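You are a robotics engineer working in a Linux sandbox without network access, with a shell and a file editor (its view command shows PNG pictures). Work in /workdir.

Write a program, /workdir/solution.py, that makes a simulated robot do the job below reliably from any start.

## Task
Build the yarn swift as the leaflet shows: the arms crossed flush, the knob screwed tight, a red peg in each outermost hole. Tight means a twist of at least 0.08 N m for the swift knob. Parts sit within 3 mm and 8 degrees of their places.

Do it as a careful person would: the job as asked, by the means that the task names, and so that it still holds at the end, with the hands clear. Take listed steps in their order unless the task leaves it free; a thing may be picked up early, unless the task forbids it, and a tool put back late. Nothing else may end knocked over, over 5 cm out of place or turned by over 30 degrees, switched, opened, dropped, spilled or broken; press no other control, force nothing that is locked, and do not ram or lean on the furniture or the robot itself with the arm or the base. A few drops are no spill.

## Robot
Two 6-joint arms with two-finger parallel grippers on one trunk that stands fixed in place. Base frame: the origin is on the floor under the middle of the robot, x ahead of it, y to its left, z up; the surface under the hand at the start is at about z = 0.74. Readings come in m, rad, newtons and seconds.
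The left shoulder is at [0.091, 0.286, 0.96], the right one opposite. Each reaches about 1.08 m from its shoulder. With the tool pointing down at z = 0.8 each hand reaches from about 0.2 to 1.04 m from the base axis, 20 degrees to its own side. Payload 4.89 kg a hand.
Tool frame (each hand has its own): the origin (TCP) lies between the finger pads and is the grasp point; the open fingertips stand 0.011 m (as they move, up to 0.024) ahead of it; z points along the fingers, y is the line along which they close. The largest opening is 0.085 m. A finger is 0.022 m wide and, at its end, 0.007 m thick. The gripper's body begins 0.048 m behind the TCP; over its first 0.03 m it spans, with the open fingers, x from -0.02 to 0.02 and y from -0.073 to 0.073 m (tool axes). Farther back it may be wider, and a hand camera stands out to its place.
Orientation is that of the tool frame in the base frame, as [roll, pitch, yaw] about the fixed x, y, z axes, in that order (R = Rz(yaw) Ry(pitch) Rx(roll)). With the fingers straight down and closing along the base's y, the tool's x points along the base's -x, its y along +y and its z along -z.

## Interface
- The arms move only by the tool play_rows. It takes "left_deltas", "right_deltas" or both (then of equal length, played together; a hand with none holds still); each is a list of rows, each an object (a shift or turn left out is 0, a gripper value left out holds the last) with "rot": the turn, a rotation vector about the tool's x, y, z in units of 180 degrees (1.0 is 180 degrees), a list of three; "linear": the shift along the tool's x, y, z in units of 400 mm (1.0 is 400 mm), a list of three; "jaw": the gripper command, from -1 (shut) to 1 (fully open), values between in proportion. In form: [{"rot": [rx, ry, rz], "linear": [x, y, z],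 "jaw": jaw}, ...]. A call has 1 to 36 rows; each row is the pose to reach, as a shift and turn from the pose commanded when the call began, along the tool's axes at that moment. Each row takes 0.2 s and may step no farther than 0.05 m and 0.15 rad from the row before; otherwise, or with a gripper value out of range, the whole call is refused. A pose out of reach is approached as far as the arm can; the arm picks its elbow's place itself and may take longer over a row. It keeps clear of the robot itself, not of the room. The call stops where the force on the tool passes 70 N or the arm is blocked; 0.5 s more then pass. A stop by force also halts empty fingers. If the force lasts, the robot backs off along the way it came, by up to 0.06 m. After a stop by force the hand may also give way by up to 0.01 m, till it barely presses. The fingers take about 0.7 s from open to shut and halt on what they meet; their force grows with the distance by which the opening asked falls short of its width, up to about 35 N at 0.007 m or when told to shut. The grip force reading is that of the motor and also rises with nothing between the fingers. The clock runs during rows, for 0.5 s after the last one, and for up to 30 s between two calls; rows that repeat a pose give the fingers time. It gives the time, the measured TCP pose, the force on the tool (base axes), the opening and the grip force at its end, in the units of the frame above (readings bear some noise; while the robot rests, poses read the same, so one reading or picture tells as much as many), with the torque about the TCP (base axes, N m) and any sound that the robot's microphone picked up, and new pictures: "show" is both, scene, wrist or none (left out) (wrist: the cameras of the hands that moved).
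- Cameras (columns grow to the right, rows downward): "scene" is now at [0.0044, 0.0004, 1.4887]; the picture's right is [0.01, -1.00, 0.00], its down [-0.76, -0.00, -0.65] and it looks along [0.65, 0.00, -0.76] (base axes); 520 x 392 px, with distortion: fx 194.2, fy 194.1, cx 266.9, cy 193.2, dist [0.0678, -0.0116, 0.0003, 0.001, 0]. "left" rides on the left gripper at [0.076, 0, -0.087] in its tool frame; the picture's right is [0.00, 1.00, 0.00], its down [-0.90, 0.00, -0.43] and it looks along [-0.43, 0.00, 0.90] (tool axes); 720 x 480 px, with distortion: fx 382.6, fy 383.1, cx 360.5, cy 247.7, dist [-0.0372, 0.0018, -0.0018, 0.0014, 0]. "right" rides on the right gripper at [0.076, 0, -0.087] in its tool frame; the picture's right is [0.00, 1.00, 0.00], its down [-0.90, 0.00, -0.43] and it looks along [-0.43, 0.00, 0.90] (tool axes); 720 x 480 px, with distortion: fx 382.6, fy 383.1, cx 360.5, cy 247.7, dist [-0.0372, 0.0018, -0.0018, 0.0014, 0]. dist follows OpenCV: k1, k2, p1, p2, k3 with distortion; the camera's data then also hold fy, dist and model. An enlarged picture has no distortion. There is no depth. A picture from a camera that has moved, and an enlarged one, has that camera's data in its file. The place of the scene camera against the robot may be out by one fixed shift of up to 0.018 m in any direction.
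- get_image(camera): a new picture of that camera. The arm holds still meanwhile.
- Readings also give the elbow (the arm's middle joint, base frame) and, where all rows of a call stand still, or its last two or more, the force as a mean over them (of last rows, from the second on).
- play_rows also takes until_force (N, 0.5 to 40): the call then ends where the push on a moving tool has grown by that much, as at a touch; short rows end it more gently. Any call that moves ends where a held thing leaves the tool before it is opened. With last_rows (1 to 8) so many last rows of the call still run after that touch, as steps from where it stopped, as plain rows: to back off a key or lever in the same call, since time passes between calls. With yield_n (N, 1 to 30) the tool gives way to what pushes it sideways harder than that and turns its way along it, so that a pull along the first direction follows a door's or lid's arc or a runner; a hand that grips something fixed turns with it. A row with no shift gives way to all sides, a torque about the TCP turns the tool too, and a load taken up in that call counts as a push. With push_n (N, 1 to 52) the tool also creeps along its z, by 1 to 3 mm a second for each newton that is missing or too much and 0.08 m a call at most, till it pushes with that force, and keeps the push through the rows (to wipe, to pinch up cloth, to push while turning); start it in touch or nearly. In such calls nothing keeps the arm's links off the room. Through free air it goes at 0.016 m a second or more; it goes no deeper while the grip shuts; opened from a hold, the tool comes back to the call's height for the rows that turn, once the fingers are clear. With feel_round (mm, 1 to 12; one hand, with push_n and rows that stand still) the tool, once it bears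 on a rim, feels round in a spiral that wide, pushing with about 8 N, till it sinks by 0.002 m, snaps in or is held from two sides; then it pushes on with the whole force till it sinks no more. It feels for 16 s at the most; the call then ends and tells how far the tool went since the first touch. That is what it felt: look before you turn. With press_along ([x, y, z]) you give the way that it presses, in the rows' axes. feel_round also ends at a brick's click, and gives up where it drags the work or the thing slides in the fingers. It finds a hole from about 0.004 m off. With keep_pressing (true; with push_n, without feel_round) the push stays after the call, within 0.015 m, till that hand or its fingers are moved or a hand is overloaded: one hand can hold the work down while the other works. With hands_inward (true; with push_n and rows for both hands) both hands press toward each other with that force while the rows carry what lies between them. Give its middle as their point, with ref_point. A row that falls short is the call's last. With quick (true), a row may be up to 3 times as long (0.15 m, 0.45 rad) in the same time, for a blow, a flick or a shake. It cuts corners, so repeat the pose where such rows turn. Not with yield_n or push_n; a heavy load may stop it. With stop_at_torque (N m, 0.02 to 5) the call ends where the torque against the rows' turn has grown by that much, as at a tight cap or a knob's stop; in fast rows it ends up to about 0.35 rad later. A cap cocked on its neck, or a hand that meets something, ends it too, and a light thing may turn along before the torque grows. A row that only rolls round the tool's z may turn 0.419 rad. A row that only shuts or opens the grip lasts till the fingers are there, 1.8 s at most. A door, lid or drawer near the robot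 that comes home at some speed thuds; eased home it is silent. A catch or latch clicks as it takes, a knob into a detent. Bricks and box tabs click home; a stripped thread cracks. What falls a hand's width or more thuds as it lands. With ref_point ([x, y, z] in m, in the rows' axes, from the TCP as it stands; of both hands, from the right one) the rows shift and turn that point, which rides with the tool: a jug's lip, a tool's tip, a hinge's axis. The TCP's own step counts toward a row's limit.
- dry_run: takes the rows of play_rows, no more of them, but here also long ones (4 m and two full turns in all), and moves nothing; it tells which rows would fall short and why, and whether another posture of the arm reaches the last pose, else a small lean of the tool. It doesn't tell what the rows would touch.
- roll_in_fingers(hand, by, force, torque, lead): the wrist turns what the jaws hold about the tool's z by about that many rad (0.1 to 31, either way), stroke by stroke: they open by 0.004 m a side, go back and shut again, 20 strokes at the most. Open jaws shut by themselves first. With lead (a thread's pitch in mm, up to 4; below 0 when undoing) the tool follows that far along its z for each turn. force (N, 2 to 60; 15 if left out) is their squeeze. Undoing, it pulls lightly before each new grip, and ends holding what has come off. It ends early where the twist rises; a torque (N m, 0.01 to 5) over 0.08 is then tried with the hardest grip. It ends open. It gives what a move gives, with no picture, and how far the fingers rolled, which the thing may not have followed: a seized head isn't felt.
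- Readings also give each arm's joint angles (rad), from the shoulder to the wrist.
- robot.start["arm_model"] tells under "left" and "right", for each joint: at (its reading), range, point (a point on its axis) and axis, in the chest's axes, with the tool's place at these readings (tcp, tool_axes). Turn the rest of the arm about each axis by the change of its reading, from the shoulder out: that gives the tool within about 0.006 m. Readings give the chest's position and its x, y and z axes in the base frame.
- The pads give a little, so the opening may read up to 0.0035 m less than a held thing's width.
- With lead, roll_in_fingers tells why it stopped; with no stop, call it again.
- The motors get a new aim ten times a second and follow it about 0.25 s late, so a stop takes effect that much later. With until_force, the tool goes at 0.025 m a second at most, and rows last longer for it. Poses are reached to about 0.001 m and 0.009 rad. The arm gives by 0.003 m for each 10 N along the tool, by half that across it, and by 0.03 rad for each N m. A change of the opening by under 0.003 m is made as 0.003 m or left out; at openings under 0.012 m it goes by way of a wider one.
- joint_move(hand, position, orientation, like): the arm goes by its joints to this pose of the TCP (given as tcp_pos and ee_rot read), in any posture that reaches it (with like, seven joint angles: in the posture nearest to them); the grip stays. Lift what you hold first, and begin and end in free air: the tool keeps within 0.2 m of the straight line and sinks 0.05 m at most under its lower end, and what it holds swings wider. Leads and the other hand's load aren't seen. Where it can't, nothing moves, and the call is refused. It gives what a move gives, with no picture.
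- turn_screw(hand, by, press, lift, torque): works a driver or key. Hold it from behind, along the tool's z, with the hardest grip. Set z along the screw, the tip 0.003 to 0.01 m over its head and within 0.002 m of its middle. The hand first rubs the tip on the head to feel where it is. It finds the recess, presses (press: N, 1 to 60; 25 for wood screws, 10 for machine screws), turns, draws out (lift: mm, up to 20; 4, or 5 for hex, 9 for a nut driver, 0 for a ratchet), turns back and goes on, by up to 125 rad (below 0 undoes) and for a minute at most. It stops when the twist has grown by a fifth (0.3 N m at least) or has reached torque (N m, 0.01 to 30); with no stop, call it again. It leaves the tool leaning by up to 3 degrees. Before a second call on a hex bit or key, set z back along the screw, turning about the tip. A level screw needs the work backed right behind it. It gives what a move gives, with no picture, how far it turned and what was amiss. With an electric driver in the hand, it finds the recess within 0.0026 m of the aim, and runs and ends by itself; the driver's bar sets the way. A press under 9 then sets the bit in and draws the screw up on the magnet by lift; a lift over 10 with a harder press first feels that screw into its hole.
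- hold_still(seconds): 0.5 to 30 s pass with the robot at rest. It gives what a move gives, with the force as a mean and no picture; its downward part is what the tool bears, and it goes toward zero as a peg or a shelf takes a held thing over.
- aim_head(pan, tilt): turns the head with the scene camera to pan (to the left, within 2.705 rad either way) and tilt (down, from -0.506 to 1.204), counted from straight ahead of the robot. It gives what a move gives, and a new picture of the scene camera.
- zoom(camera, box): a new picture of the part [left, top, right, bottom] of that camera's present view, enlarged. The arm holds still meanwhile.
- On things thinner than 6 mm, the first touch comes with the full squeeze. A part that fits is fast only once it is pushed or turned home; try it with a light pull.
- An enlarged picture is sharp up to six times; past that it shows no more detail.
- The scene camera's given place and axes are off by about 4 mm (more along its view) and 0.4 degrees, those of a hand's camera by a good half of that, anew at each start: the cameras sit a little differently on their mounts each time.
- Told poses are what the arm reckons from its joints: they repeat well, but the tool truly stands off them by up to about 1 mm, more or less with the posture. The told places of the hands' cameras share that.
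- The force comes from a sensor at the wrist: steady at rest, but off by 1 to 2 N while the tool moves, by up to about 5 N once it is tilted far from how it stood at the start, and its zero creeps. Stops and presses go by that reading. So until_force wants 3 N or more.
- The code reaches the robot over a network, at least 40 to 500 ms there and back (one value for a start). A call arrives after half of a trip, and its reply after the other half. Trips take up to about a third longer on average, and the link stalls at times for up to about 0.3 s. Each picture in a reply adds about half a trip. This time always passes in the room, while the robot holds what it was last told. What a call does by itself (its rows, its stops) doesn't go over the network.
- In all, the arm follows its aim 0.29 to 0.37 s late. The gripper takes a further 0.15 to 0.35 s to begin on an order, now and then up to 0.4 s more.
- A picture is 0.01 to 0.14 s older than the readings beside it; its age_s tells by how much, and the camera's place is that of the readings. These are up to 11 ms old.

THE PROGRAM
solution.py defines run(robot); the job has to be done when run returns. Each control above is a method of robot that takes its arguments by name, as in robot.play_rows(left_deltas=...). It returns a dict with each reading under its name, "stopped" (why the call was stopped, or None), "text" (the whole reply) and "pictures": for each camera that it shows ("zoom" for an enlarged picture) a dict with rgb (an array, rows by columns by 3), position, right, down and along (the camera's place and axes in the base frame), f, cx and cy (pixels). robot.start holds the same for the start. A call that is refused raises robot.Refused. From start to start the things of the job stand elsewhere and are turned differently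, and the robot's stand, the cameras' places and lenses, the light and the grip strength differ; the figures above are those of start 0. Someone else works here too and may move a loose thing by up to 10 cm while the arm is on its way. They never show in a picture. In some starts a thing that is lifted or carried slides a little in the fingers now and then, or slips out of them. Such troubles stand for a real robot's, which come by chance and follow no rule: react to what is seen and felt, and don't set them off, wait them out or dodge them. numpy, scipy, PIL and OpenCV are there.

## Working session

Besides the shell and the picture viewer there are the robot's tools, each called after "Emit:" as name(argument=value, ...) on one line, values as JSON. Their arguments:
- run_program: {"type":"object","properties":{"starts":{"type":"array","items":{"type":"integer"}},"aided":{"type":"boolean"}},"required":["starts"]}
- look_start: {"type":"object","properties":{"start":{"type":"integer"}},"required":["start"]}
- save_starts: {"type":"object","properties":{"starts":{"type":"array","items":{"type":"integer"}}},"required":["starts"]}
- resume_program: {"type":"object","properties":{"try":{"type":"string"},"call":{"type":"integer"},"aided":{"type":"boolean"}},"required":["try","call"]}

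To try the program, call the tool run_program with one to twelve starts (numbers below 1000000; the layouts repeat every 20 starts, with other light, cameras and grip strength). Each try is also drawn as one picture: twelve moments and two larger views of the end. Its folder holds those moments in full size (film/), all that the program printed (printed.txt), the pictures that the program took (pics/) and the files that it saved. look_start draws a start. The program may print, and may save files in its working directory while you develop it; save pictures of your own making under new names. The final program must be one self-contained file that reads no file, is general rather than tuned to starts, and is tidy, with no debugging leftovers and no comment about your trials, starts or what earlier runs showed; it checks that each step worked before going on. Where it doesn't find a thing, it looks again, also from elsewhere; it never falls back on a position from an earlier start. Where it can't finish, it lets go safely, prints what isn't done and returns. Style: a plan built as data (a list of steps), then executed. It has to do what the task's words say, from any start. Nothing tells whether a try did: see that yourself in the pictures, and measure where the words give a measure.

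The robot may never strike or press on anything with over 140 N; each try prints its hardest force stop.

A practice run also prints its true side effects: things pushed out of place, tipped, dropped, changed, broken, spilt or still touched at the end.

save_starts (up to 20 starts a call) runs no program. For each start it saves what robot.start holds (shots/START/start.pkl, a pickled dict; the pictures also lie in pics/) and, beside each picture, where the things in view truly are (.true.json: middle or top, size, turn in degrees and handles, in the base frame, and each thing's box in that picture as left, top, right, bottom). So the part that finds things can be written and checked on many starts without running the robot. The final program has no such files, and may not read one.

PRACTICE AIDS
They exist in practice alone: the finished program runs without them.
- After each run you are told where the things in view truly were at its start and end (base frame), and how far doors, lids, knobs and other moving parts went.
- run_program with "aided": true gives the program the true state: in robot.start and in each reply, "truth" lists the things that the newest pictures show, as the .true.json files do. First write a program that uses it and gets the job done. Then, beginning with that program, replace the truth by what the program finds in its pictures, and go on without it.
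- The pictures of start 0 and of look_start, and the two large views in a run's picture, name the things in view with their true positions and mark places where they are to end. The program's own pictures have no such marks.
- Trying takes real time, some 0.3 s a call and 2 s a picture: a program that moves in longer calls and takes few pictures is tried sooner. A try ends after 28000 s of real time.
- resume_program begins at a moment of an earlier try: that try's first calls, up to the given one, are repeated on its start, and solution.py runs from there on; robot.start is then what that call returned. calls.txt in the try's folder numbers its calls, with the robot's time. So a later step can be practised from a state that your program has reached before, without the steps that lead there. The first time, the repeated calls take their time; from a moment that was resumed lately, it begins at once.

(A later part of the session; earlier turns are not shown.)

```bash
cd /workdir; cat src/c_view.py src/d_chart.py src/e_hand.py
```

```text
# ---------------------------------------------------------------- pictures and edge fits

@dataclass
class Fit:
    """A shape's pose as found in a picture, and the share of its edges that were seen there."""
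    pose: np.ndarray
    support: float
    points: np.ndarray = ()
    pixels: np.ndarray = None
    normals: np.ndarray = None


class View:
    """A picture with its camera; mount is the correction (shift, turn) of the camera's told pose."""

    def __init__(self, picture, mount=np.zeros(6), screens=()):
        self.rgb = picture["rgb"]
        axes = Rotation.from_matrix(np.column_stack([picture[k] for k in ("right", "down", "along")]))
        self.told = pose(picture["position"], axes.as_matrix())
        self.focal = np.array([picture["f"], picture.get("fy", picture["f"])])
        self.centre = np.array([picture["cx"], picture["cy"]])
        self.size = np.array(self.rgb.shape[1::-1])
        self.distortion = picture.get("dist")
        self.screens, self.blurred = list(screens), {}
        self.correct(mount)

    def correct(self, mount):
        self.camera = self.told @ pose(mount[:3], turn(mount[3:]))
        self.eye = self.camera[:3, 3]

    def project(self, points):
        local = (points - self.eye) @ self.camera[:3, :3]
        flat = np.clip(local[..., :2] / np.maximum(local[..., 2:], 1e-3), -2, 2)
        if self.distortion is not None:
            k1, k2, p1, p2, k3 = self.distortion
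            x, y = flat[..., 0], flat[..., 1]
            r2 = x * x + y * y
            gain = 1 + r2 * (k1 + r2 * (k2 + r2 * k3))
            flat = np.stack([x * gain + 2 * p1 * x * y + p2 * (r2 + 2 * x * x),
                             y * gain + 2 * p2 * x * y + p1 * (r2 + 2 * y * y)], -1)
        return flat * self.focal + self.centre

    def within(self, pixels, margin=1):
        return ((pixels >= margin) & (pixels <= self.size - 1 - margin)).all(-1)

    def shows(self, points):
        """Which points are in the picture and behind none of the screens (boxes in the way)."""
        shown = self.within(self.project(points), 3)
        for screen in self.screens:
            shown[shown] = ~screen.hides(points[shown], self.eye)
        return shown

    @staticmethod
    def sample(pixels, image):
        pixels = pixels.astype(np.float32)
        return cv2.remap(image, pixels[..., 0], pixels[..., 1], cv2.INTER_LINEAR, borderMode=cv2.BORDER_REPLICATE)

    def pixels_per_metre(self, point):
        return self.focal[0] / np.linalg.norm(point - self.eye)

    def box_round(self, point, radius):
        """The part of the picture to enlarge, to see everything within radius of point."""
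        half = self.size / self.size[1] * radius * self.pixels_per_metre(point)
        half = np.clip(half, self.size / 12, self.size / 2)
        middle = np.clip(self.project(point), half, self.size - half)
        return [int(round(v)) for v in (*(middle - half), *(middle + half))]

    def edges(self, shape, place):
        """The shape's edge points in sight (its own axes), their pixels and their normals there."""
        points, tangents = shape.outline(apply(inverse(place), self.eye))
        world = apply(place, points)
        pixels = self.project(world)
        along = self.project(apply(place, points + 1e-4 * tangents)) - pixels
        normals = unit(along[:, ::-1] * (1, -1))
        shown = self.shows(world)
        return points[shown], pixels[shown], normals[shown]

    def smoothed(self, blur, contrast=False):
        key = round(blur, 1 if blur < 2 else 0), contrast
        if key not in self.blurred:
            image = cv2.GaussianBlur(self.rgb.astype(np.float32), (0, 0), key[0])
            self.blurred[key] = colour_contrast(image) if contrast else image
        return self.blurred[key]

    def scores(self, shape, places, grain):
        """How well the shape's edges show at each of many places that are about grain apart."""
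        middle = places[len(places) // 2]
        points, _, normals = self.edges(shape, middle)
        if len(points) < 12:
            return np.zeros(len(places))
        points, normals = (a[::len(a) // 150 + 1] for a in (points, normals))
        blur = max(1.2, 0.4 * grain * self.pixels_per_metre(apply(middle, points.mean(0))))
        image = self.smoothed(blur, contrast=True)
        pixels = self.project(np.einsum("kij,nj->kni", places[:, :3, :3], points) + places[:, None, :3, 3])
        across = [self.sample(pixels + k * blur * normals, image) for k in (-3, -1, 1, 3)]
        sharp = 1.5 * (across[2] - across[1]) - 0.5 * (across[3] - across[0])
        strength = np.linalg.norm(sharp, axis=-1) * self.within(pixels)
        return (strength / (strength + 0.1)).mean(1)

    def match(self, shape, place, reach):
        """The sharpest edge within reach (pixels) of each of the shape's edge points."""
        points, pixels, normals = self.edges(shape, place)
        if len(points) < 12:
            return Fit(place, 0.0)
        steps = np.arange(-reach - 1.5, reach + 1.6, 0.5)
        colours = self.sample(pixels[:, None] + steps[:, None] * normals[:, None], self.smoothed(1.2))
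        change = np.linalg.norm(colours[:, 4:] - colours[:, :-4], axis=-1)
        contrast = colour_contrast(colours)
        contrast = np.linalg.norm(contrast[:, 4:] - contrast[:, :-4], axis=-1)[:, 1:-1]
        before, here, after = change[:, :-2], change[:, 1:-1], change[:, 2:]
        peak = (here >= before) & (here > after) & (here > 2.5)
        steps = steps[3:-3]
        best = np.argmax(peak * contrast * (1 - 0.5 * (steps / reach) ** 2), axis=1)
        pick = np.arange(len(points)), best
        bend = np.maximum(2 * here[pick] - before[pick] - after[pick], 1e-6)
        offset = steps[best] + 0.25 * (after[pick] - before[pick]) / bend
        found = peak[pick] & (contrast[pick] > 0.04)
        tolerance = max(1.2, 0.0003 * self.pixels_per_metre(apply(place, points.mean(0))))
        sharp = here[pick] > 2 * np.percentile(change, 15, axis=1)
        support = np.mean(found & sharp & (np.abs(offset) < tolerance))
        return Fit(place, support, points[found], (pixels + offset[:, None] * normals)[found], normals[found])

    def errors(self, seen, place, scale):
        """Weighted distances from the edges seen to those of the shape at place."""
        misfit = ((self.project(apply(place, seen.points)) - seen.pixels) * seen.normals).sum(1)
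        return softened(misfit, scale) * 6 / np.sqrt(len(misfit))


def search(views, shape, places, grain):
    """The place, out of many about grain apart, where the shape's edges show best."""
    places = np.array(places)
    scores = np.mean([view.scores(shape, places, grain) for view in views], axis=0)
    return Fit(places[np.argmax(scores) if scores.any() else len(places) // 2], scores.max())


def refine(views, shape, place, play, prior=None, axes=None, reach=0.0015):
    """Fits a shape to its edges in the views; play is how far it may shift along and turn about axes from prior."""
    prior = place if prior is None else prior
    axes = prior[:3, :3] if axes is None else axes
    play = np.array(play, float)
    free = play > 0
    start = np.r_[axes.T @ (place[:3, 3] - prior[:3, 3]), axes.T @ prior[:3, :3] @ turn_between(prior, place)]
    values = start[free] / play[free]

    def placed(scaled):
        change = start.copy()
        change[free] = scaled * play[free]
        return pose(prior[:3, 3] + axes @ change[:3], turn(axes @ change[3:]) @ prior[:3, :3])

    def errors(scaled):
        return np.concatenate([view.errors(seen, placed(scaled), span / 4) for view, seen, span in sights] + [scaled])

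    for share in (1, 0.6, 0.35, 0.25):
        spans = [max(3, round(share * reach * view.pixels_per_metre(place[:3, 3]))) for view in views]
        sights = [(view, view.match(shape, place, span), span) for view, span in zip(views, spans)]
        sights = [sight for sight in sights if len(sight[1].points) >= 12]
        if not sights:
            return Fit(place, 0.0)
        values = least_squares(errors, values, max_nfev=30).x
        place = placed(values)
    return Fit(place, np.mean([view.match(shape, place, max(4, span)).support for view, span in zip(views, spans)]))


def softened(errors, scale):
    """Residuals whose squares grow only slowly beyond scale, so that stray edges count little."""
    return np.sign(errors) * scale * np.sqrt(np.log1p((errors / scale) ** 2))


def colour_contrast(rgb):
    """Brightness, redness and yellowness on log scales; shade changes mostly the first."""
    red, green, blue = np.moveaxis(np.log(rgb.astype(np.float32) + 8), -1, 0)
    return np.stack([0.6 * green, 1.6 * (red - green), 1.6 * (green - blue)], -1)


def nearby(place, axes, ranges, grain):
    """Poses on a grid round place, shifted along axes within ranges."""
    steps = [np.arange(-round(r / grain), round(r / grain) + 1) * grain for r in ranges]
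    shifts = np.stack(np.meshgrid(*steps), -1).reshape(-1, 3) @ axes.T
    places = np.tile(place, (len(shifts), 1, 1))
    places[:, :3, 3] += shifts
    return places


# ---------------------------------------------------------------- the table seen from above

@dataclass
class Stamp:
    """How a thing shows on the chart: a disc, or a bar if it has a length, and its least score."""
    colour: str
    height: float
    width: float
    length: float = 0.0
    least: float = 0.65
    open_behind: bool = False
    angles: tuple = (0.0, np.pi)

    def masks(self, angle, cell):
        """The cells that the thing covers, and a band round it where its colour should end."""
        count = int((max(self.length, self.width) / 2 + 0.035) / cell)
        x, y = np.mgrid[-count:count + 1, -count:count + 1] * cell
        along, across = x * np.cos(angle) + y * np.sin(angle), y * np.cos(angle) - x * np.sin(angle)
        if self.length:
            beyond = np.maximum(np.abs(along) - self.length / 2, np.abs(across) - self.width / 2)
        else:
            beyond = np.hypot(x, y) - self.width / 2
        behind = self.open_behind & (across < -self.width / 2)
        masks = beyond < 0, (beyond > 0.004) & (beyond < 0.018) & ~behind
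        return [(mask / mask.sum()).astype(np.float32) for mask in masks]


def rising(values, low, high):
    return np.clip((values - low) / (high - low), 0, 1)


class Chart:
    """Pictures laid onto level planes over the table, with colours told against the table's own."""
    cell = 0.003

    def __init__(self, views, low, high):
        self.views = views
        self.xs, self.ys = (np.arange(low[k], high[k], self.cell) for k in (0, 1))
        self.places = np.stack(np.meshgrid(self.xs, self.ys, indexing="ij"), -1)
        tones, known = self.tones(0.0)
        middle = known & (np.abs(self.places - (0.6, 0)) < (0.35, 0.55)).all(-1)
        self.table = self.table_tone(tones[middle if middle.any() else known])
        tones -= self.table
        bare = known & (np.abs(tones[..., 1:]) < 0.07).all(-1) & (tones[..., 0] < 0.35)
        light, share = (ndimage.gaussian_filter(a, 0.03 / self.cell) for a in (tones[..., 0] * bare, 1.0 * bare))
        self.light = light / (share + 0.01)

    @staticmethod
    def table_tone(tones):
        """The commonest colour."""
        tone = np.median(tones, axis=0)
        for _ in range(3):
            off = np.abs(tones[:, 1:] - tone[1:]).sum(1)
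            tone = np.median(tones[off <= np.median(off)], axis=0)
        return tone

    def tones(self, height):
        """Brightness, redness and yellowness (log scales) of the plane that high over the table."""
        points = np.dstack([self.places, np.full(self.places.shape[:2], TABLE + height)])
        total, count = np.zeros(points.shape), np.zeros(points.shape[:2])
        for view in self.views:
            shown = view.shows(view.eye + (points - view.eye) / (1 - height / (view.eye[2] - TABLE)))
            total[shown] += view.sample(view.project(points), view.smoothed(0.8))[shown]
            count += shown
        red, green, blue = np.moveaxis(np.log(total / np.maximum(count, 1)[..., None] + 4), -1, 0)
        return np.dstack([green, red - green, green - blue]), count > 0

    def layer(self, colour, height):
        """How much each cell is of that colour, and which cells were seen at all."""
        tones, known = self.tones(height)
        bright, redness, yellowness = np.moveaxis(tones - self.table, -1, 0)
        paper, bright = rising(bright, 0.12, 0.3), bright - self.light
        red, brass = rising(redness - yellowness, 0.35, 0.6), rising(yellowness, 0.45, 0.65)
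        timber = rising(redness + yellowness, 0.15, 0.3) * (1 - brass) * (1 - red)
        pale = rising(bright + 3 * (yellowness - redness), -0.35, -0.1)
        plain = 1 - rising(redness + yellowness, 0.22, 0.37)
        on_wood = rising(ndimage.gaussian_filter(timber * known, 0.03 / self.cell), 0.3, 0.5)
        layers = {"red": red, "brass": brass * (1 - red), "wood": timber * pale, "dark": timber * (1 - pale),
                  "white": plain * rising(bright + 0.45 * on_wood, 0.2, 0.4), "paper": plain * paper}
        return (layers[colour] * known).astype(np.float32), known.astype(np.float32)

    def find(self, stamp, near=None, within=np.inf, count=1, level=0.0):
        """The best places for a stamp at a level over the table, as (score, pose); a clean match scores about 1."""
        layer, known = self.layer(stamp.colour, stamp.height + level)
        angles = np.arange(*stamp.angles, min(0.06, 0.014 / stamp.length)) if stamp.length else [0.0]
        scores = []
        for angle in angles:
            inside, band = stamp.masks(angle, self.cell)
            match, seen = (cv2.filter2D(a, -1, mask, borderType=cv2.BORDER_CONSTANT)
                           for a, mask in ((layer, inside - band), (known, inside)))
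            scores.append(match + 0.3 * (1 - seen))
        best, turned = np.max(scores, axis=0), np.argmax(scores, axis=0)
        distance = np.linalg.norm(self.places - near[:2, 3], axis=-1) if near is not None else 0.0
        liking = best - 0.5 * distance - 2.0 * (distance > within)
        found = []
        for _ in range(count):
            cell = np.unravel_index(np.argmax(liking), best.shape)
            place = upright(*self.places[cell], TABLE + level, angles[turned[cell]])
            found.append((best[cell], place))
            local = np.abs((self.places - place[:2, 3]) @ place[:2, :2])
            liking[(local < (max(stamp.length, stamp.width), stamp.width)).all(-1)] = -2
        return found

    def table_edges(self):
        """The near and far corners of the table, told by the wooden strips along its edges."""
        wood, known = self.layer("wood", 0.0)
        middle = np.abs(self.places - (0.62, -0.05)) < (0.3, 0.55)

        def strip(axis, start, end, otherwise):
            places = (self.xs, self.ys)[axis]
            counted = known * middle[..., 1 - axis]
            share = (wood * counted).sum(1 - axis) / (counted.sum(1 - axis) + 30)
            share *= (places > start) & (places < end)
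            if share.max() < 0.3:
                return otherwise
            return np.median(places[share > 0.8 * share.max()][-6:])

        return (np.array([strip(0, 0, 0.33, self.xs[0]), self.ys[0]]),
                np.array([strip(0, 0.9, 2, self.xs[-1]), strip(1, 0.45, 2, self.ys[-1])]))


# ---------------------------------------------------------------- the robot's hands

class Link:
    """The robot and its latest readings."""

    def __init__(self, robot):
        self.robot, self.reading = robot, dict(robot.start)

    def call(self, control, **arguments):
        try:
            reply = getattr(self.robot, control)(**arguments)
        except self.robot.Refused as refusal:
            raise Trouble(f"{control} was refused: {refusal}")
        self.reading.update(reply)
        return reply

    def picture(self, camera, box=None):
        if box is None:
            return self.call("get_image", camera=camera)["pictures"][camera]
        return self.call("zoom", camera=camera, box=box)["pictures"]["zoom"]


@dataclass
class Posture:
    """An arm's heading, the tool's twist from it, the reach to spare and the wrist's three joints."""
    bearing: float
    twist: float
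    spare: float
    joints: np.ndarray


class Hand:
    """One arm with its gripper and its camera."""
    widest = 0.085

    def __init__(self, link, side):
        self.link, self.side = link, side
        self.outward = 1 if side == "left" else -1
        start = link.robot.start
        self.shoulder = np.add(start["chest position"], start["arm_model"][side]["point"][0])
        self.parked = downward((0.36, 0.355 * self.outward - 0.025, 1.22), 0.0)
        self.lens = View(start["pictures"][side])
        self.lens_place = inverse(self.pose) @ self.lens.told
        self.mount = np.zeros(6)
        self.load = None

    def reads(self, name):
        return np.array(self.link.reading[f"{self.side}_{name}"], float)

    @property
    def pose(self):
        return pose(self.reads("tcp_pos"), Rotation.from_euler("xyz", self.reads("ee_rot")).as_matrix())

    @property
    def width(self):
        return float(self.reads("width"))

    def posture(self, tool):
        last = apply(tool, (0, 0, -0.242))
        x, y, _ = last - self.shoulder
        span = np.sqrt(max(x * x + y * y - 0.133 ** 2, 0))
        bearing = np.arctan2(y, x) + self.outward * np.arctan2(0.133, span)
        left = heading(bearing + np.pi / 2)
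        ahead = unit(np.cross(tool[:3, 2], left))
        middle = last - 0.1 * ahead
        first = middle + 0.127 * self.outward * left
        twist = np.arctan2(-ahead @ tool[:3, 1], -ahead @ tool[:3, 0])
        spare = min(0.817 - np.linalg.norm(first - self.shoulder), span - 0.15)
        return Posture(bearing, twist, spare, np.array([first, middle, last]))

    def path(self, start, end, pace=0.03):
        """Rows from start to end, eased at both ends; the wrist turns the way that it is free to."""
        yaws = [posture.bearing + posture.twist for posture in map(self.posture, (start, end))]
        leans = [upright(0, 0, 0, -yaw) @ p for yaw, p in zip(yaws, (start, end))]
        shift, spin, lean = end[:3, 3] - start[:3, 3], yaws[1] - yaws[0], turn_between(*leans)
        count = int(max(np.linalg.norm(shift) / pace, (abs(spin) + np.linalg.norm(lean)) / 0.09)) + 1
        shares = np.arange(1, count + 1) / count
        return [pose(start[:3, 3] + s * shift, turn((yaws[0] + s * spin) * UP) @ leans[0][:3, :3] @ turn(s * lean))
                for s in shares * shares * (3 - 2 * shares)]

    def play(self, poses, width=None, **options):
        """Plays the poses as rows. Tells why the call was stopped, if it was."""
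        start = self.pose
        rows = [{"linear": (apply(inverse(start), p[:3, 3]) / 0.4).tolist(),
                 "rot": (turn_between(start, p) / np.pi).tolist()} for p in poses]
        if width is not None:
            rows = [dict(row, jaw=float(np.clip(2 * width / self.widest - 1, -1, 1))) for row in rows]
        stopped = self.link.call("play_rows", **{f"{self.side}_deltas": rows}, **options)["stopped"]
        if self.load and (self.width < 0.4 * self.load.grip.width or "left the tool" in (stopped or "")):
            thing = self.release()
            self.set_jaws(thing.grip.width + 0.014)  # or they would close on whatever is there
            raise thing.missed("slipped out of the fingers")
        return stopped

    def move(self, goal, width=None, pace=0.03):
        poses = self.path(self.pose, goal, pace)
        if len(poses) > 30:
            self.move(poses[len(poses) // 2], width, pace)
            return self.move(goal, width, pace)
        stopped = self.play(poses + poses[-1:], width)
        if stopped or np.linalg.norm(self.pose[:3, 3] - goal[:3, 3]) > 0.01:
            raise Trouble(f"the {self.side} hand fell short of its goal ({stopped or 'out of reach'})")

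    def settle(self, goal, point):
        """Goes to goal, and brings this point of the tool's frame as near its place as the arm's steps allow."""
        self.move(goal, pace=0.015)
        for near_enough in (0.0004, 0.0005, 0.0006, 0.0007, 0.0008):
            off = apply(goal, point) - apply(self.pose, point)
            if np.linalg.norm(off * (1, 1, 0.2)) < near_enough:
                break
            self.move(shifted(self.pose, off))

    def rise(self, by):
        self.move(shifted(self.pose, by * UP), pace=0.015)

    def draw_back(self, by):
        self.move(backed(self.pose, by), pace=0.015)

    def feel(self, shift, force, step):
        """Shifts the tool slowly. Tells whether it was stopped by a touch on the way."""
        start = self.pose
        count = int(np.clip(np.ceil(np.linalg.norm(shift) / step), 1, 35))
        poses = [shifted(start, shift * k / count) for k in range(1, count + 1)]
        return self.play(poses + poses[-1:], until_force=force) is not None

    def feel_down(self, z, force, step):
        return self.feel((z - self.pose[2, 3]) * UP, force, step)

    def set_jaws(self, width):
        self.play([self.pose] * 3, width)

    def release(self):
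        """Notes that the hand no longer has its load."""
        thing, self.load = self.load, None
        thing.ride(None)
        return thing

    def look(self, point=None, radius=None, screens=()):
        """A picture from the hand's camera: all of it, or the part within radius of point."""
        tool, box = self.pose, None
        if point is not None:
            self.lens.told = tool @ self.lens_place
            self.lens.correct(self.mount)
            box = self.lens.box_round(point, radius)
        own = [finger.grown(0.001).at(tool) for finger in fingers(self.width)]
        return View(self.link.picture(self.side, box), self.mount, own + list(screens))
```

```bash
cd /workdir; cat src/f_bench.py src/g_mover.py
```

```text
# ---------------------------------------------------------------- what stands on the table

@dataclass
class Grip:
    """Where a part is held: its width and height there, and how far the fingertips reach past that.

    Leans are the angles (degrees) between the tool and the part's axis with which it can be built in.
    """
    width: float
    height: float
    past: float
    leans: tuple = (0, 17, -17)


@dataclass
class Grasp:
    """A tool pose that grips a part as it lies; toil is what it leaves to do before building it in."""
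    tool: np.ndarray
    width: float
    usable: bool
    toil: float


class Thing:
    """A thing with its pose, which rides with its carrier (a thing or a hand) if it has one."""

    def __init__(self, name, shape, colours, stamp=None, grip=None, spins=()):
        self.name, self.shape, self.colours, self.stamp, self.grip = name, shape, colours, stamp, grip
        self.spins = spins
        self.cloud = shape.points()
        self.carrier, self.local = None, None
        self.built = self.lost = self.strayed = self.usable = False
        self.slights = self.misses = 0

    @property
    def pose(self):
        return self.local if self.carrier is None else self.carrier.pose @ self.local

    @pose.setter
    def pose(self, place):
        self.local = place if self.carrier is None else inverse(self.carrier.pose) @ place

    @property
    def middle(self):
        return apply(self.pose, self.shape.height / 2 * UP)

    @property
    def close_up(self):
        """The radius of a picture in which the thing is measured."""
        return 0.085 if self.shape is FOOT else 0.06 if self.stamp.length else 0.035

    def ride(self, carrier, place=None):
        place = self.pose if place is None else place
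        self.carrier = carrier
        self.pose = place

    def is_on(self, carrier):
        return self.carrier is carrier or (isinstance(self.carrier, Thing) and self.carrier.is_on(carrier))

    def follow(self, found):
        """Takes a place found on a chart, which tells no height and no front from back."""
        yaw = yaw_of(self.pose)
        if self.stamp.length:
            yaw += wrap(yaw_of(found) - yaw, np.pi)
        self.pose = upright(*found[:2, 3], self.pose[2, 3], yaw)

    def missed(self, how):
        """Notes that the thing has to be looked for afresh, and gives the trouble to raise."""
        self.lost = self.strayed = True
        return Trouble(f"the {self.name} {how}")

    def jammed(self, how):
        """Notes a miss at its seat, and gives the trouble to raise; each third miss calls for a new grip."""
        self.misses += 1
        self.usable = self.misses % 3 > 0
        return Trouble(f"the {self.name} {how}")

    def points(self):
        return apply(self.pose, self.cloud)

    def screens(self, margin=0.001):
        return [box.grown(margin).at(self.pose) for box in self.shape.boxes()]

    def holds(self):
        """The frames (y the way of closing) in which the fingers can hold it, with width and toil."""
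        grip = self.grip
        if isinstance(self.shape, Slat):
            for offset, spin, roll in product((0.034, -0.034, 0.06, -0.06, 0.1, -0.1), (0, np.pi), (0, 1, -1)):
                across = pose(grip.height * UP, turn((roll * np.pi / 2, 0, 0)))
                frame = across @ upright(0, 0, 0.007 * abs(roll), spin) @ pose((offset, 0, 0))
                yield frame, Slat.height if roll else Slat.width, 10 * abs(offset - 0.034) + abs(roll)
            return
        if self.carrier and not self.lost:
            spins = np.add.outer((0, np.pi), self.carrier.spins).ravel()
        else:
            spins = np.arctan2(self.pose[2, 1], self.pose[2, 0]) + np.radians(np.arange(0, 360, 15))
        offsets = (0.0, -0.03, 0.035) if self.shape is PEG and self.strayed else (0.0,)
        for spin, offset in product(spins, offsets):
            yield upright(0, 0, grip.height + offset, spin), grip.width, 100 * abs(offset)

    def grasps(self):
        """Every way to grip the thing as it lies that keeps the fingertips off what it lies on."""
        floor = max(self.points()[:, 2].min() - 0.0008, TABLE + 0.0003)
        leans = {wrap(a + b, 360) for a in (0, 90, 180, 270) for b in (0, 17, -17, 35, -35, 45, -45)}
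        for (frame, width, toil), lean in product(self.holds(), sorted(leans)):
            tool = self.pose @ frame @ downward((0, 0, 0), 0.0, np.radians(lean))
            slope, slant, steep = tool[2, 0], abs(tool[2, 1]), -tool[2, 2]
            if steep < np.cos(STEEPEST) or slant > 0.5:
                continue
            room = tool[2, 3] - floor - (width / 2 + 0.016) * slant
            from_corner = np.clip(room / (2 * abs(slope) + 1e-9), 0.004, 0.011)
            past = min(self.grip.past, (room - from_corner * abs(slope)) / steep)
            if past > 0.0005:
                shift = np.sign(slope) * (0.011 - from_corner), 0, past - finger_reach(width)
                usable = not toil and lean in self.grip.leans
                yield Grasp(tool @ pose(shift), width, usable, toil + 6 * self.left_to_turn(lean))

    def left_to_turn(self, lean):
        """The tilt (rad) that remains when the thing, held with this lean, is turned up as far as can be."""
        if isinstance(self.shape, Slat):
            return 0.0 if abs(lean) <= 45 or lean == -135 else 1.5
        return max(np.radians(abs(lean)) - STEEPEST, 0.0)


class Bench:
    """The things on the table, and the room that they leave for the hands."""

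    def __init__(self):
        bar, slat = Stamp("wood", 0.01, 0.03, Slat.length, least=0.6), Grip(Slat.width, 0.008, 0.006)
        white_disc = Stamp("white", 0.015, 0.038)
        page_edge = Stamp("paper", 0.0, 0.03, 0.42, least=0.5, open_behind=True, angles=(0.9, 2.25))
        self.things = {thing.name: thing for thing in [
            Thing("leaflet", LEAFLET, "", page_edge),
            Thing("foot", FOOT, "wood", Stamp("wood", 0.015, 0.15, least=0.55), Grip(0.042, 0.06, 0.01, (0,))),
            Thing("lower arm", Slat(notch_up=True), "wood", bar, slat),
            Thing("upper arm", Slat(notch_up=False), "wood", bar, slat),
            Thing("rest", REST, "wood, dark", white_disc, spins=(0, -0.2, 0.2)),
            Thing("washer", WASHER, "white", white_disc, Grip(0.038, 0.002, 0.0028)),
            Thing("collar", COLLAR, "brass", Stamp("brass", 0.008, 0.026, least=0.5), Grip(0.026, 0.006, 0.004)),
            Thing("knob", KNOB, "dark", Stamp("dark", 0.022, 0.034, least=0.68), Grip(0.034, 0.0235, 0.009, (0,))),
            Thing("block", BLOCK, "dark", Stamp("dark", 0.014, 0.052, 0.2, least=0.45), spins=(-0.45, 0.45)),
            *(Thing(f"{ordinal} peg", PEG, "red", Stamp("red", 0.008, 0.016, 0.09),
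                    Grip(0.0157, 0.055, 0.0075, (0, 17, -17, -35, -45)))
              for ordinal in ("first", "second", "third", "fourth"))]}
        self.pegs = [thing for thing in self.things.values() if thing.shape is PEG]
        self["washer"].carrier, self["washer"].local = self["rest"], pose((0, 0, 0.013))
        for k, peg in enumerate(self.pegs):
            peg.carrier, peg.local = self["block"], pose((0.05 * k - 0.075, 0, 0.009))
        self.near = self.far = None

    def __getitem__(self, name):
        return self.things[name]

    def charted(self):
        """The things that stand on the table as they should, and so are known on charts by their stamps."""
        unknown = ["leaflet"] + ["rest"] * (self["washer"].carrier is not self["rest"])
        return [t for t in self.things.values() if not (t.carrier or t.strayed or t.name in unknown)]

    def assembly(self):
        return [t for t in self.things.values() if t.name == "foot" or t.built]

    def arms(self):
        return [t for t in self.assembly() if isinstance(t.shape, Slat)]

    def roofed(self, points):
        """Whether any of the points is under an arm of the swift."""
        return any(slab(Slat.length, Slat.width, -0.07).at(shifted(arm.pose, -0.01 * UP)).distance(points) < 0.008
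                   for arm in self.arms())

    def known(self, ignore=()):
        return [t for t in self.things.values() if t not in ignore and (t.name == "foot" or not t.lost)]

    def cloud(self, ignore=()):
        return np.vstack([t.points() for t in self.known(ignore)])

    def chart(self, views, near=None, hidden=()):
        """A chart of the table, or of its part near a place, on which the hidden things do not count."""
        for view in views:
            view.screens += [box for t in [self["leaflet"], *hidden] for box in t.screens(0.007)]
        middle, span = ((0, 0), np.inf) if near is None else (np.clip(near[:2, 3], self.near, self.far), 0.36)
        return Chart(views, np.maximum(self.near + 0.015, np.subtract(middle, span)),
                     np.minimum(self.far - 0.015, np.add(middle, span)))

    def strain(self, hand, tool, width, cloud, load=(), wanted=0.02, margin=0.002):
        """How badly the hand, with the boxes of its load, fits in at tool. Nothing is best."""
        posture = hand.posture(tool)
        wrist = [Box(joint - 0.05, joint + 0.05) for joint in posture.joints]
        body = wrist + [box.at(tool) for box in GRIPPER]
        boxes = body + [box.at(tool) for box in fingers(width) + list(load)]
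        corners = np.vstack([box.points() for box in boxes])
        close = cloud[((cloud > corners.min(0) - wanted) & (cloud < corners.max(0) + wanted)).all(1)]
        gap = min(box.distance(close) for box in boxes) if len(close) else wanted
        return float(shortfall(gap, wanted, margin)
                     + shortfall((self.far + 0.01 - corners[:, :2]).min(), 0.04, -0.01)
                     + shortfall(corners[:8 * len(body), 2].min() - TABLE, 0.02, 0.005)
                     + shortfall(posture.spare, 0.05, 0.005) + shortfall(-abs(posture.twist), -2.2, -2.9))

    def best(self, hand, tools, biases, width, ignore=(), load=(), way=0.0, margin=0.002):
        """The least cost among tool poses that are come to from way behind, and the index of its pose."""
        cloud = self.cloud(ignore)
        biases = np.add(biases, [0.05 * hand.posture(tool).twist ** 2 for tool in tools])
        least, index = np.inf, None
        for k in np.argsort(biases)[:600]:
            if biases[k] >= least:
                break
            poses = [backed(tools[k], back) for back in np.arange(0, way + 0.001, 0.025)]
            poses += [shifted(tools[k], 0.025 * UP)] * (way > 0)
            cost = biases[k]
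            for tool in poses:
                if cost < min(least, FORBIDDEN):
                    cost = max(cost, biases[k] + self.strain(hand, tool, width, cloud, load, margin=margin))
            if cost < least:
                least, index = cost, k
        return least, index

    def route(self, hand, goal, floor):
        """Waypoints to goal, between which nothing of the hand or its load is lower than floor."""
        start, width, load = hand.pose, hand.width, load_of(hand)
        cloud = self.cloud([t for t in self.things.values() if t.is_on(hand)])
        hang = max(tool[2, 3] - box.at(tool).points()[:, 2].min()
                   for tool in (start, goal) for box in fingers(width) + load)
        options = []
        for detour in (False, True):
            for level in floor + hang + np.array([0, 0.03, 0.06, 0.1, 0.16]):
                a, b = (at_height(p, max(p[2, 3], level)) for p in (start, goal))
                middle = np.r_[self.near[0] + 0.25, np.clip((a[1, 3] + b[1, 3]) / 2, -0.3, 0.25), max(a[2, 3], level)]
                stops = [a] + [pose(middle, p[:3, :3]) for p in (a, b) if detour] + [b, goal]
                poses = [p for ends in zip(stops, stops[1:-1]) for p in hand.path(*ends)]
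                strains = [self.strain(hand, p, width, cloud, load, wanted=0.03) for p in poses]
                options.append((max(strains) + np.mean(strains) + 0.3 * detour + level - floor - hang, stops))
                if max(strains) < 0.05:
                    break
            cost, stops = min(options, key=lambda option: option[0])
            if cost < 0.5:
                break
        if cost > FORBIDDEN:
            raise Trouble(f"there is no free way for the {hand.side} hand")
        return [p for before, p in zip([start] + stops, stops) if np.abs(p - before).max() > 1e-3]

    def crowding(self, thing, places):
        """How badly the thing would lie at each of these places, for being gripped there again."""
        axis = np.linspace(thing.cloud.min(0), thing.cloud.max(0), 13)
        points = np.array([apply(place, axis)[:, :2] for place in places])
        gaps = cKDTree(self.cloud([thing])[:, :2]).query(points)[0].min(1)
        to_edge = np.minimum(points - (self.near[0], -0.6), self.far - points).min((1, 2))
        return 3 * shortfall(gaps, 0.12, 0.015) + shortfall(to_edge, 0.12, 0.03)

    def clearing_spin(self, thing, peg_hand):
        """The angle by which the swift's arms are best spun to give room to a part that lies near them."""
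        arms, foot = self.arms(), self["foot"].pose
        angles = np.arange(-12, 13) * 0.08
        costs = self.site_costs(foot[None, :2, 3], yaw_of(arms[0].pose) + angles, peg_hand)[0][0] + 0.5 * np.abs(angles)
        others, raised = self.cloud(self.assembly()), thing.points() * (1, 1, 0) + arms[0].middle[2] * UP
        for k, angle in enumerate(angles):
            boxes = [box.at(spin_about(foot, angle)) for arm in arms for box in arm.screens(0.0)]
            costs[k] += 3 * shortfall(min(box.distance(raised) for box in boxes), 0.1, -0.02)
            if angle and min(box.distance(others) for box in boxes) < 0.012:
                costs[angles / angle >= 1] = np.inf
        return angles[np.argmin(costs)]

    def site_costs(self, sites, yaws, peg_hand):
        """How badly the swift fits at each site, with its lower arm at each yaw."""
        def outline(*names, above=0.0):
            points = np.vstack([[9, 9, 9]] + [self[n].points() for n in names if not self[n].built])
            cells = np.unique(np.round(points[points[:, 2] >= above, :2] / 0.008), axis=0)
            return cells * 0.008 - sites[:, None]

        def to_arm(offsets, yaw):
            local = np.abs(offsets @ turn(yaw * UP)[:2, :2]) - (Slat.length / 2, Slat.width / 2)
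            return np.linalg.norm(np.maximum(local, 0), axis=-1).min(1)

        others = outline(*(name for name in self.things if name != "foot"))
        to_disc = np.minimum(np.linalg.norm(others, axis=-1).min(1), sites[:, 0] - self.near[0]) - FOOT.radius
        tall = [(outline("leaflet", above=0.8), 0.07, 0.02), (outline(*(p.name for p in self.pegs)), 0.06, 0.015),
                (outline("collar", "knob"), 0.06, 0.0)]
        upper = outline("upper arm")
        costs = np.zeros((len(sites), len(yaws)))
        for k, yaw in enumerate(yaws):
            for offsets, wanted, least in tall:
                gap = np.minimum(to_arm(offsets, yaw), to_arm(offsets, yaw + np.pi / 2))
                costs[:, k] += shortfall(gap - 0.001, wanted, least)
            costs[:, k] += shortfall(to_arm(upper, yaw), 0.04, 0.01)
            holes = sites[:, None] + [Slat.holes[-1] * heading(yaw + n * np.pi / 2)[:2] for n in range(4)]
            reach = np.linalg.norm(holes - peg_hand.shoulder[:2], axis=-1)
            costs[:, k] += shortfall(-reach.max(1), -0.85, -0.9) + shortfall(reach.min(1), 0.35, 0.25)
            costs[:, k] += shortfall(self.far[1] - holes[..., 1].max(1), 0.22, 0.17)
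        return costs, shortfall(to_disc, 0.035, 0.015)


def load_of(hand):
    """The boxes of what the hand holds, in the tool's frame."""
    return [box.at(hand.load.local) for box in hand.load.shape.boxes()] if hand.load else []


# ---------------------------------------------------------------- getting about

class Mover:
    """Takes the hands about over the table, one at a time."""

    def __init__(self, robot):
        self.link = Link(robot)
        self.hands = {side: Hand(self.link, side) for side in ("left", "right")}
        self.bench = Bench()

    def travel(self, hand, goal, width=None, floor=OVER_ALL):
        """Takes the hand to goal by a free way, once the other hand is parked."""
        self.park(self.other(hand))
        for stop in self.bench.route(hand, goal, floor):
            hand.move(stop, width, pace=0.02 if hand.load else 0.03)

    def park(self, hand):
        if np.abs(hand.pose - hand.parked).max() < 0.02:
            return
        stops = [hand.parked] if self.bench.near is None else self.bench.route(hand, hand.parked, OVER_ALL)
        for stop in stops:
            hand.move(stop)

    def choose(self, hand, tools, biases, purpose, **options):
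        """The best of these tool poses."""
        cost, index = self.bench.best(hand, tools, biases, **options)
        if cost > FORBIDDEN:
            raise Trouble(f"the {hand.side} hand has no room to {purpose}")
        return tools[index]

    def other(self, hand):
        return self.hands["left" if hand.side == "right" else "right"]

    def hand_for(self, *places):
        """The hand that has these places within the easiest reach."""
        return min(self.hands.values(), key=lambda hand: sum(
            np.linalg.norm(place[:2, 3] - hand.shoulder[:2]) ** 4 for place in places))
```

```bash
cd /workdir; cat src/h_finder.py
```

```text
# ---------------------------------------------------------------- finding things

def measure(view, shape, place, play, slack, reach=0.0015):
    """A shape's exact pose in a picture; it is first looked for within slack of place, on its level."""
    grain = max(0.0008, slack / 12)
    place = search([view], shape, nearby(place, np.eye(3), (slack, slack, 0), grain), grain).pose
    return refine([view], shape, place, play, axes=np.eye(3), reach=reach)


def triangulated(sights, stamp):
    """The middle and, for a bar, the direction of what was charted from two sides."""
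    weights, eyes, normals = [0.01 * np.outer(UP, UP)], [TABLE * UP + stamp.height * UP], [0.05 * UP]
    for view, place in sights:
        ray = unit(place[:3, 3] + stamp.height * UP - view.eye)
        normal = unit(np.cross(ray, place[:3, 0]))
        across = np.eye(3) - np.outer(ray, ray)
        weights.append(np.outer(normal, normal) + 0.05 * across if stamp.length else across)
        eyes.append(view.eye)
        normals.append(normal)
    middle = np.linalg.solve(sum(weights), sum(w @ eye for w, eye in zip(weights, eyes)))
    return middle, np.linalg.svd(np.array(normals))[2][-1]


def attitudes(shape, along):
    """The rotations in which a part may have come to lie, and how far its charted middle may be off."""
    if isinstance(shape, Slat):
        flat = pointing(along) @ turn((0, -np.pi / 2, 0))
        return [flat @ turn((k * np.pi / 2, 0, 0)) for k in range(4)], (0.03, 0.006, 0.006)
    if shape is PEG:
        return [pointing(axis) for axis in (UP, along, -along)], (0.008, 0.008, 0.016)
    leaning = [heading(a) * np.cos(rise) + UP * np.sin(rise) for a in np.arange(0, 6.2, 0.35) for rise in (0, 0.35, 1.05)]
    return [pointing(axis) for axis in [UP, -UP] + leaning], (0.006, 0.006, 0.006)


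def over_table(thing, place):
    return apply(place, thing.cloud)[:, 2].min() - TABLE


def laid_flat(thing, place):
    """The place, levelled and put on the table, if the thing is close to standing or lying flat there."""
    faces = place[:3, 1:3] if isinstance(thing.shape, Slat) else place[:3, 2:3]
    face = faces[:, np.argmax(np.abs(faces[2]))]
    if abs(face[2]) > np.cos(0.2):
        middle = apply(place, thing.shape.height / 2 * UP)
        rotation = turn(np.cross(face * np.sign(face[2]), UP)) @ place[:3, :3]
        place = pose(middle - rotation[:, 2] * thing.shape.height / 2, rotation)
    height = over_table(thing, place)
    return shifted(place, -height * UP) if height < 0.004 else place


def resting_pose(thing, sights):
    """How the thing lies, from pictures taken from two sides and its place on their charts."""
    shape, views = thing.shape, [view for view, _ in sights]
    middle, along = triangulated(sights, thing.stamp)
    rotations, ranges = attitudes(shape, along)
    rough = [search(views, shape, nearby(pose(middle - r[:, 2] * shape.height / 2, r), r, ranges, 0.002), 0.002)
             for r in rotations]
    slat = isinstance(shape, Slat)
    play = (0.004, 0.004, 0.004) + ((0.2, 0.05, 0.05) if slat else (0.2, 0.2, 0))
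    fits = [refine(views, shape, fit.pose, play, reach=0.004)
            for fit in rough[:2] + sorted(rough[2:], key=lambda fit: -fit.support)[:4]]
    fit = max(fits, key=lambda fit: fit.support - 50 * max(-0.002 - over_table(thing, fit.pose), 0))
    turned_over = fit.pose @ pose(shape.height * UP, turn((np.pi, 0, 0)))
    if slat:
        notch = shape.part(lambda x: np.abs(x) < 0.016, 0.001)
        fit.pose = max(fit.pose, turned_over, key=lambda p: sum(view.match(notch, p, 4).support for view in views))
    elif shape in (WASHER, COLLAR) and fit.pose[2, 2] < 0:
        fit.pose = turned_over
    flat = refine(views, shape, laid_flat(thing, fit.pose), (0.002, 0.002, 0.001, 0, 0, 0.02), axes=np.eye(3), reach=0.003)
    flat.pose = laid_flat(thing, flat.pose)
    note("   flat", fit.support, fit.pose[:3, 2], flat.support, (flat.pose - fit.pose)[:3, 3] * 1000)
    return flat if flat.support > fit.support - 0.15 else fit


class Finder(Mover):
    """Keeps the bench in step with what the cameras see."""

    def __init__(self, robot):
        super().__init__(robot)
        self.head_shift = None

    def head_view(self, box, screens=()):
        picture = self.link.picture("scene", box)
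        shift = 0.0 if self.head_shift is None else self.head_shift
        return View(dict(picture, position=picture["position"] + shift), screens=screens)

    def head_views(self):
        """Enlarged pictures of the four quarters of the table, and the head camera's whole view."""
        for hand in self.hands.values():
            self.park(hand)
        whole = self.head_view(None)
        screens = [box.grown(0.01).at(hand.pose) for hand in self.hands.values()
                   for box in GRIPPER + fingers(hand.width) + load_of(hand)]
        views = []
        for x, y in product(((0.17, 0.6), (0.55, 1.12)), ((-0.68, 0.05), (-0.01, 0.72))):
            pixels = whole.project(Box((x[0], y[0], TABLE), (x[1], y[1], TABLE)).points())
            box = np.r_[np.maximum(pixels.min(0), 0), np.minimum(pixels.max(0), whole.size)]
            views.append(self.head_view(box.astype(int).tolist(), screens))
        return views, whole

    def survey(self):
        """Finds the table's edges and everything on it."""
        bench = self.bench
        views, whole = self.head_views()
        near, far = Chart(views, (0.12, -0.7), (1.15, 0.78)).table_edges()
        score, place = Chart(views, (0.5, near[1]), far - (0.1, 0.015)).find(bench["leaflet"].stamp)[0]
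        if score < bench["leaflet"].stamp.least:
            self.look_elsewhere("the leaflet was not found")
        bench["leaflet"].pose, bench.near, bench.far = place, near, far
        chart = bench.chart(views)
        found = {t.name: chart.find(t.stamp)[0] for t in bench.charted() if not isinstance(t.shape, Slat)}
        slats = chart.find(bench["lower arm"].stamp, count=2)
        found["upper arm"], found["lower arm"] = sorted(slats, key=lambda slat: self.notch_shows(whole, slat[1]))
        missing = [name for name, (score, _) in found.items() if score < bench[name].stamp.least]
        if missing:
            bench.near = None
            self.look_elsewhere("not found on the table: " + ", ".join(missing))
        for name, (_, place) in found.items():
            bench[name].pose = place

    def look_elsewhere(self, reason):
        """Shifts the head and the parked hands, so that the next survey sees other things."""
        for hand in self.hands.values():
            hand.parked = shifted(hand.parked, (-0.02, 0, 0.03))
        pan = self.link.reading["head pan, tilt"][0]
        self.link.call("aim_head", pan=-0.15 if pan > 0 else 0.15, tilt=0.9)
        raise Trouble(reason)

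    def notch_shows(self, whole, place):
        """How much better the arm at place fits with its notch up than with its notch down."""
        view = self.head_view(whole.box_round(place[:3, 3], 0.2))
        ends = Slat(True, lambda x: np.abs(x) > 0.016)
        place = measure(view, ends, place, (0.005, 0.005, 0.01, 0, 0, 0.03), 0.012, reach=0.005).pose
        up, down = (view.match(Slat(face, lambda x: np.abs(x) < 0.016, 0.001), place, 3) for face in (True, False))
        note("   notch", place[:2, 3], up.support, down.support)
        return up.support - down.support

    def look_down(self, hand, place, height, bias):
        """A picture of a place from a hand over it; bias tells how badly a heading of the hand would do."""
        stands = list(product((0.0, 0.06), (0.03, 0.13, 0.23), map(heading, np.radians(np.arange(0, 360, 30)))))
        tools = [downward((*place[:2, 3], height + up) - back * way, np.arctan2(way[1], way[0])) for up, back, way in stands]
        tool = self.choose(hand, tools, [bias(way) + 3 * up + 8 * back for up, back, way in stands], "look",
                           width=hand.width, ignore=[hand.load], load=load_of(hand))
        self.travel(hand, tool, width=None if hand.load else hand.widest)
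        return hand.look(screens=hand.load.screens(0.004) if hand.load else ())

    def take_note(self, chart, near, wanted=None):
        """Follows the things near a place to where the chart shows them. Tells how far each one seen is off."""
        offsets = {}
        for thing in dict.fromkeys(self.bench.charted() + [wanted] * bool(wanted)):
            if thing is wanted or (apart(thing.pose, near) < 0.3 and thing.name != "foot"):
                score, place = chart.find(thing.stamp, near=thing.pose, within=0.13)[0]
                if score > thing.stamp.least + 0.1 * (thing is not wanted):
                    offsets[thing] = (place[:3, 3] - thing.pose[:3, 3]) * (1, 1, 0)
                    thing.follow(place)
        return offsets

    def spot(self, hand, thing):
        """Looks down on where an upright thing was, and notes where it and its neighbours are now."""
        bench = self.bench
        along = thing.pose[:3, 0] * bool(thing.stamp.length)
        for miss, height in enumerate((0.99, 1.08, 1.02)):
            if miss == 2:
                alike = [t for t in bench.known([thing] + bench.assembly()) if thing.stamp.colour in t.colours]
                score, place = bench.chart(self.head_views()[0], hidden=alike).find(thing.stamp)[0]
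                if score < thing.stamp.least:
                    break
                thing.follow(place)
            view = self.look_down(hand, thing.pose, height, lambda way: (way @ along) ** 2)
            mounted = [t for t in bench.assembly() if t.built and thing.name != "foot"]
            chart = bench.chart([view], thing.pose, mounted)
            offsets = self.take_note(chart, thing.pose, thing)
            if thing in offsets:
                self.align_head(offsets)
                return view, chart
        return None, None

    def align_head(self, offsets):
        """The first look from a hand tells by how much the head camera's charts are shifted."""
        bench = self.bench
        if self.head_shift is None:
            self.head_shift = shift = np.clip(np.median(list(offsets.values()), axis=0), -0.02, 0.02)
            note("   head shift", shift * 1000, len(offsets))
            bench.near, bench.far = bench.near + shift[:2], bench.far + shift[:2]
            for thing in bench.charted() + [bench["leaflet"]]:
                if thing not in offsets:
                    thing.pose = shifted(thing.pose, shift)

    def find_swift(self, hand):
        """Finds the foot and how the arms on it are turned; gives the picture in which it did."""
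        foot, arms = self.bench["foot"], self.bench.arms()
        foot.pose = upright(*foot.pose[:2, 3], TABLE, yaw_of(foot.pose))
        view, _ = self.spot(hand, foot)
        fit = view and measure(view, DISC, foot.pose, (0.005, 0.005, 0.008, 0, 0, 0), 0.015, reach=0.003)
        if not fit or fit.support < 0.4 - 0.06 * len(arms):
            raise foot.missed("is not to be seen")
        note("   disc", fit.support, len(arms))
        foot.follow(fit.pose)
        if arms:
            self.find_cross(view, np.pi / 2 / len(arms))
        foot.lost = False
        return view

    def find_cross(self, view, within):
        """Notes how far the arms have spun on the spindle."""
        lower = self.bench["lower arm"]
        ends = lower.shape.part(lambda x: np.abs(x) > 0.016)
        spins = [lower.pose @ upright(0, 0, 0, angle) for angle in np.arange(-within, within, 0.15)]
        steps = [upright(0, 0, 0, angle) for angle in np.arange(-0.08, 0.081, 0.008)]
        rough = max((search([view], ends, spin @ np.array(steps), 0.0015) for spin in spins), key=lambda fit: fit.support)
        fit = refine([view], ends, rough.pose, (0.001, 0.001, 0.001, 0.01, 0.01, 0.02), reach=0.002)
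        note("   cross", fit.support, wrap(yaw_of(fit.pose) - yaw_of(lower.pose)))
        if fit.support < 0.4:
            raise self.bench["foot"].missed("does not show its arms as it should")
        lower.pose = lower.pose @ upright(0, 0, 0, wrap(yaw_of(fit.pose) - yaw_of(lower.pose)))

    def find(self, hand, thing):
        """Makes sure where a part lies before the hand goes for it."""
        if thing.name == "foot":
            self.find_swift(hand)
        elif not thing.strayed:
            view, chart = self.spot(hand, thing.carrier or thing)
            if view is None:
                thing.missed("is not where it was")
            elif thing.name == "washer":
                bar = chart.find(Stamp("wood", 0.013, 0.018, 0.06), near=thing.pose, within=0.005)[0][1]
                thing.carrier.pose = upright(*thing.carrier.pose[:3, 3], yaw_of(bar))
            elif isinstance(thing.shape, Slat):
                thing.pose = measure(view, thing.shape, thing.pose, (0.005, 0.005, 0, 0, 0, 0.03), 0.01, 0.005).pose
        if thing.lost:
            self.locate(thing)

    def locate(self, thing):
        """Finds a part that has fallen or strayed, however it lies."""
        for guess in self.guesses(thing):
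            sights = self.sights(thing, guess)
            if len(sights) == 2:
                fit = resting_pose(thing, sights)
                print("   located", thing.name, fit.support, fit.pose[:3, 3], fit.pose[:3, 2])
                if fit.support > 0.5:
                    thing.ride(None, fit.pose)
                    thing.lost = False
                    return
        raise Trouble(f"the {thing.name} is nowhere to be seen")

    def alike(self, thing):
        return [t for t in self.bench.known([thing]) if thing.stamp.colour in t.colours]

    def swift_tops(self):
        """Places on the swift where a part could have come to rest."""
        along = [arm.pose @ pose((x, 0, 0)) for arm in self.bench.arms() for x in np.arange(-0.18, 0.19, 0.02)]
        return along + [self.bench["foot"].pose]

    def guesses(self, thing):
        """Places to look: where the thing was last, where the head camera sees its like, and all over."""
        yield thing.pose
        yield self.bench.chart(self.head_views()[0], hidden=self.alike(thing)).find(thing.stamp)[0][1]
        for x, y in product((0.4, 0.7), (-0.35, 0.0, 0.35)):
            yield upright(x, y, TABLE)

    def sights(self, thing, guess):
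        """Up to two enlarged pictures of the thing from different sides, each with its place on their chart."""
        bench, stamp = self.bench, thing.stamp
        sights, ways, along = [], [], guess[:3, 0] * isinstance(thing.shape, Slat)
        for attempt in range(5):
            if len(sights) == 2 or (attempt == 3 and not sights):
                break
            hand = self.hand_for(guess) if not sights else hand
            view = self.look_down(hand, guess, 0.97, lambda way: (way @ along) ** 2 + sum(
                2 * max(way @ used + 0.5, 0) ** 2 for used in ways))
            ways.append(-hand.pose[:3, 0])
            if attempt == 0:
                self.take_note(bench.chart([view], guess, [t for t in bench.assembly() if t.built]), guess)
            chart = bench.chart([view], guess, self.alike(thing))
            score, place = chart.find(stamp, near=guess)[0]
            high_score, high = chart.find(stamp, near=guess, level=0.09)[0]
            if high_score > score and min(apart(high, p) for p in self.swift_tops()) < 0.03:
                score, place = high_score, high
            note("   sight", score, place[:2, 3], apart(place, guess))
            if score > 0.4:
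                if apart(place, guess) < 0.12:
                    others = [box for t in bench.known([thing]) for box in t.screens(-0.001)]
                    radius = max(stamp.length, stamp.width) / 2 + 0.02
                    sights.append((hand.look(place[:3, 3] + stamp.height * UP, radius, others), place))
                guess, along = place, place[:3, 0] * bool(stamp.length)
        return sights

    def calibrate(self, side):
        """Finds how the hand's camera sits on its mount, from the foot seen from several sides."""
        hand, foot = self.hands[side], self.bench["foot"]
        sights = [(self.find_swift(hand), DISC)]
        x, y = foot.pose[:2, 3]
        for yaw in hand.posture(hand.pose).bearing + np.array([-1.3, 0.0, 1.3]):
            self.travel(hand, downward((x, y, 0.92), yaw))
            sights += [(hand.look((x, y, TABLE + 0.02), 0.085), DISC), (hand.look((x, y, 0.847), 0.02), THREAD)]
        values = np.r_[hand.mount, x, y]
        for slack in (0.008, 0.001):
            fits = []
            for view, shape in sights:
                view.correct(values[:6])
                play, reach = (0.003, 0.003, 0.006 * (shape is DISC), 0, 0, 0), 0.003 if shape is DISC else 0.0015
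                fit = view.match(shape, measure(view, shape, upright(*values[6:], TABLE), play, slack, reach).pose, 4)
                fits += [(view, fit)] * bool(fit.support > 0.4)

            def errors(v):
                for view, _ in fits:
                    view.correct(v[:6])
                misfits = [view.errors(fit, upright(*v[6:], TABLE), 1.5) for view, fit in fits]
                return np.concatenate(misfits + [v[:3] / 0.004, v[3:6] / 0.005])

            values = least_squares(errors, values, x_scale=0.001).x
        note("   calibration", len(fits), np.sqrt(np.sum(errors(values) ** 2) / 36 / max(len(fits), 1)))
        if len(fits) < 6 or np.sum(errors(values) ** 2) > 50 * len(fits):
            raise Trouble(f"the {side} camera's pictures of the foot disagree")
        hand.mount = values[:6]
        foot.follow(upright(*values[6:], TABLE))
```

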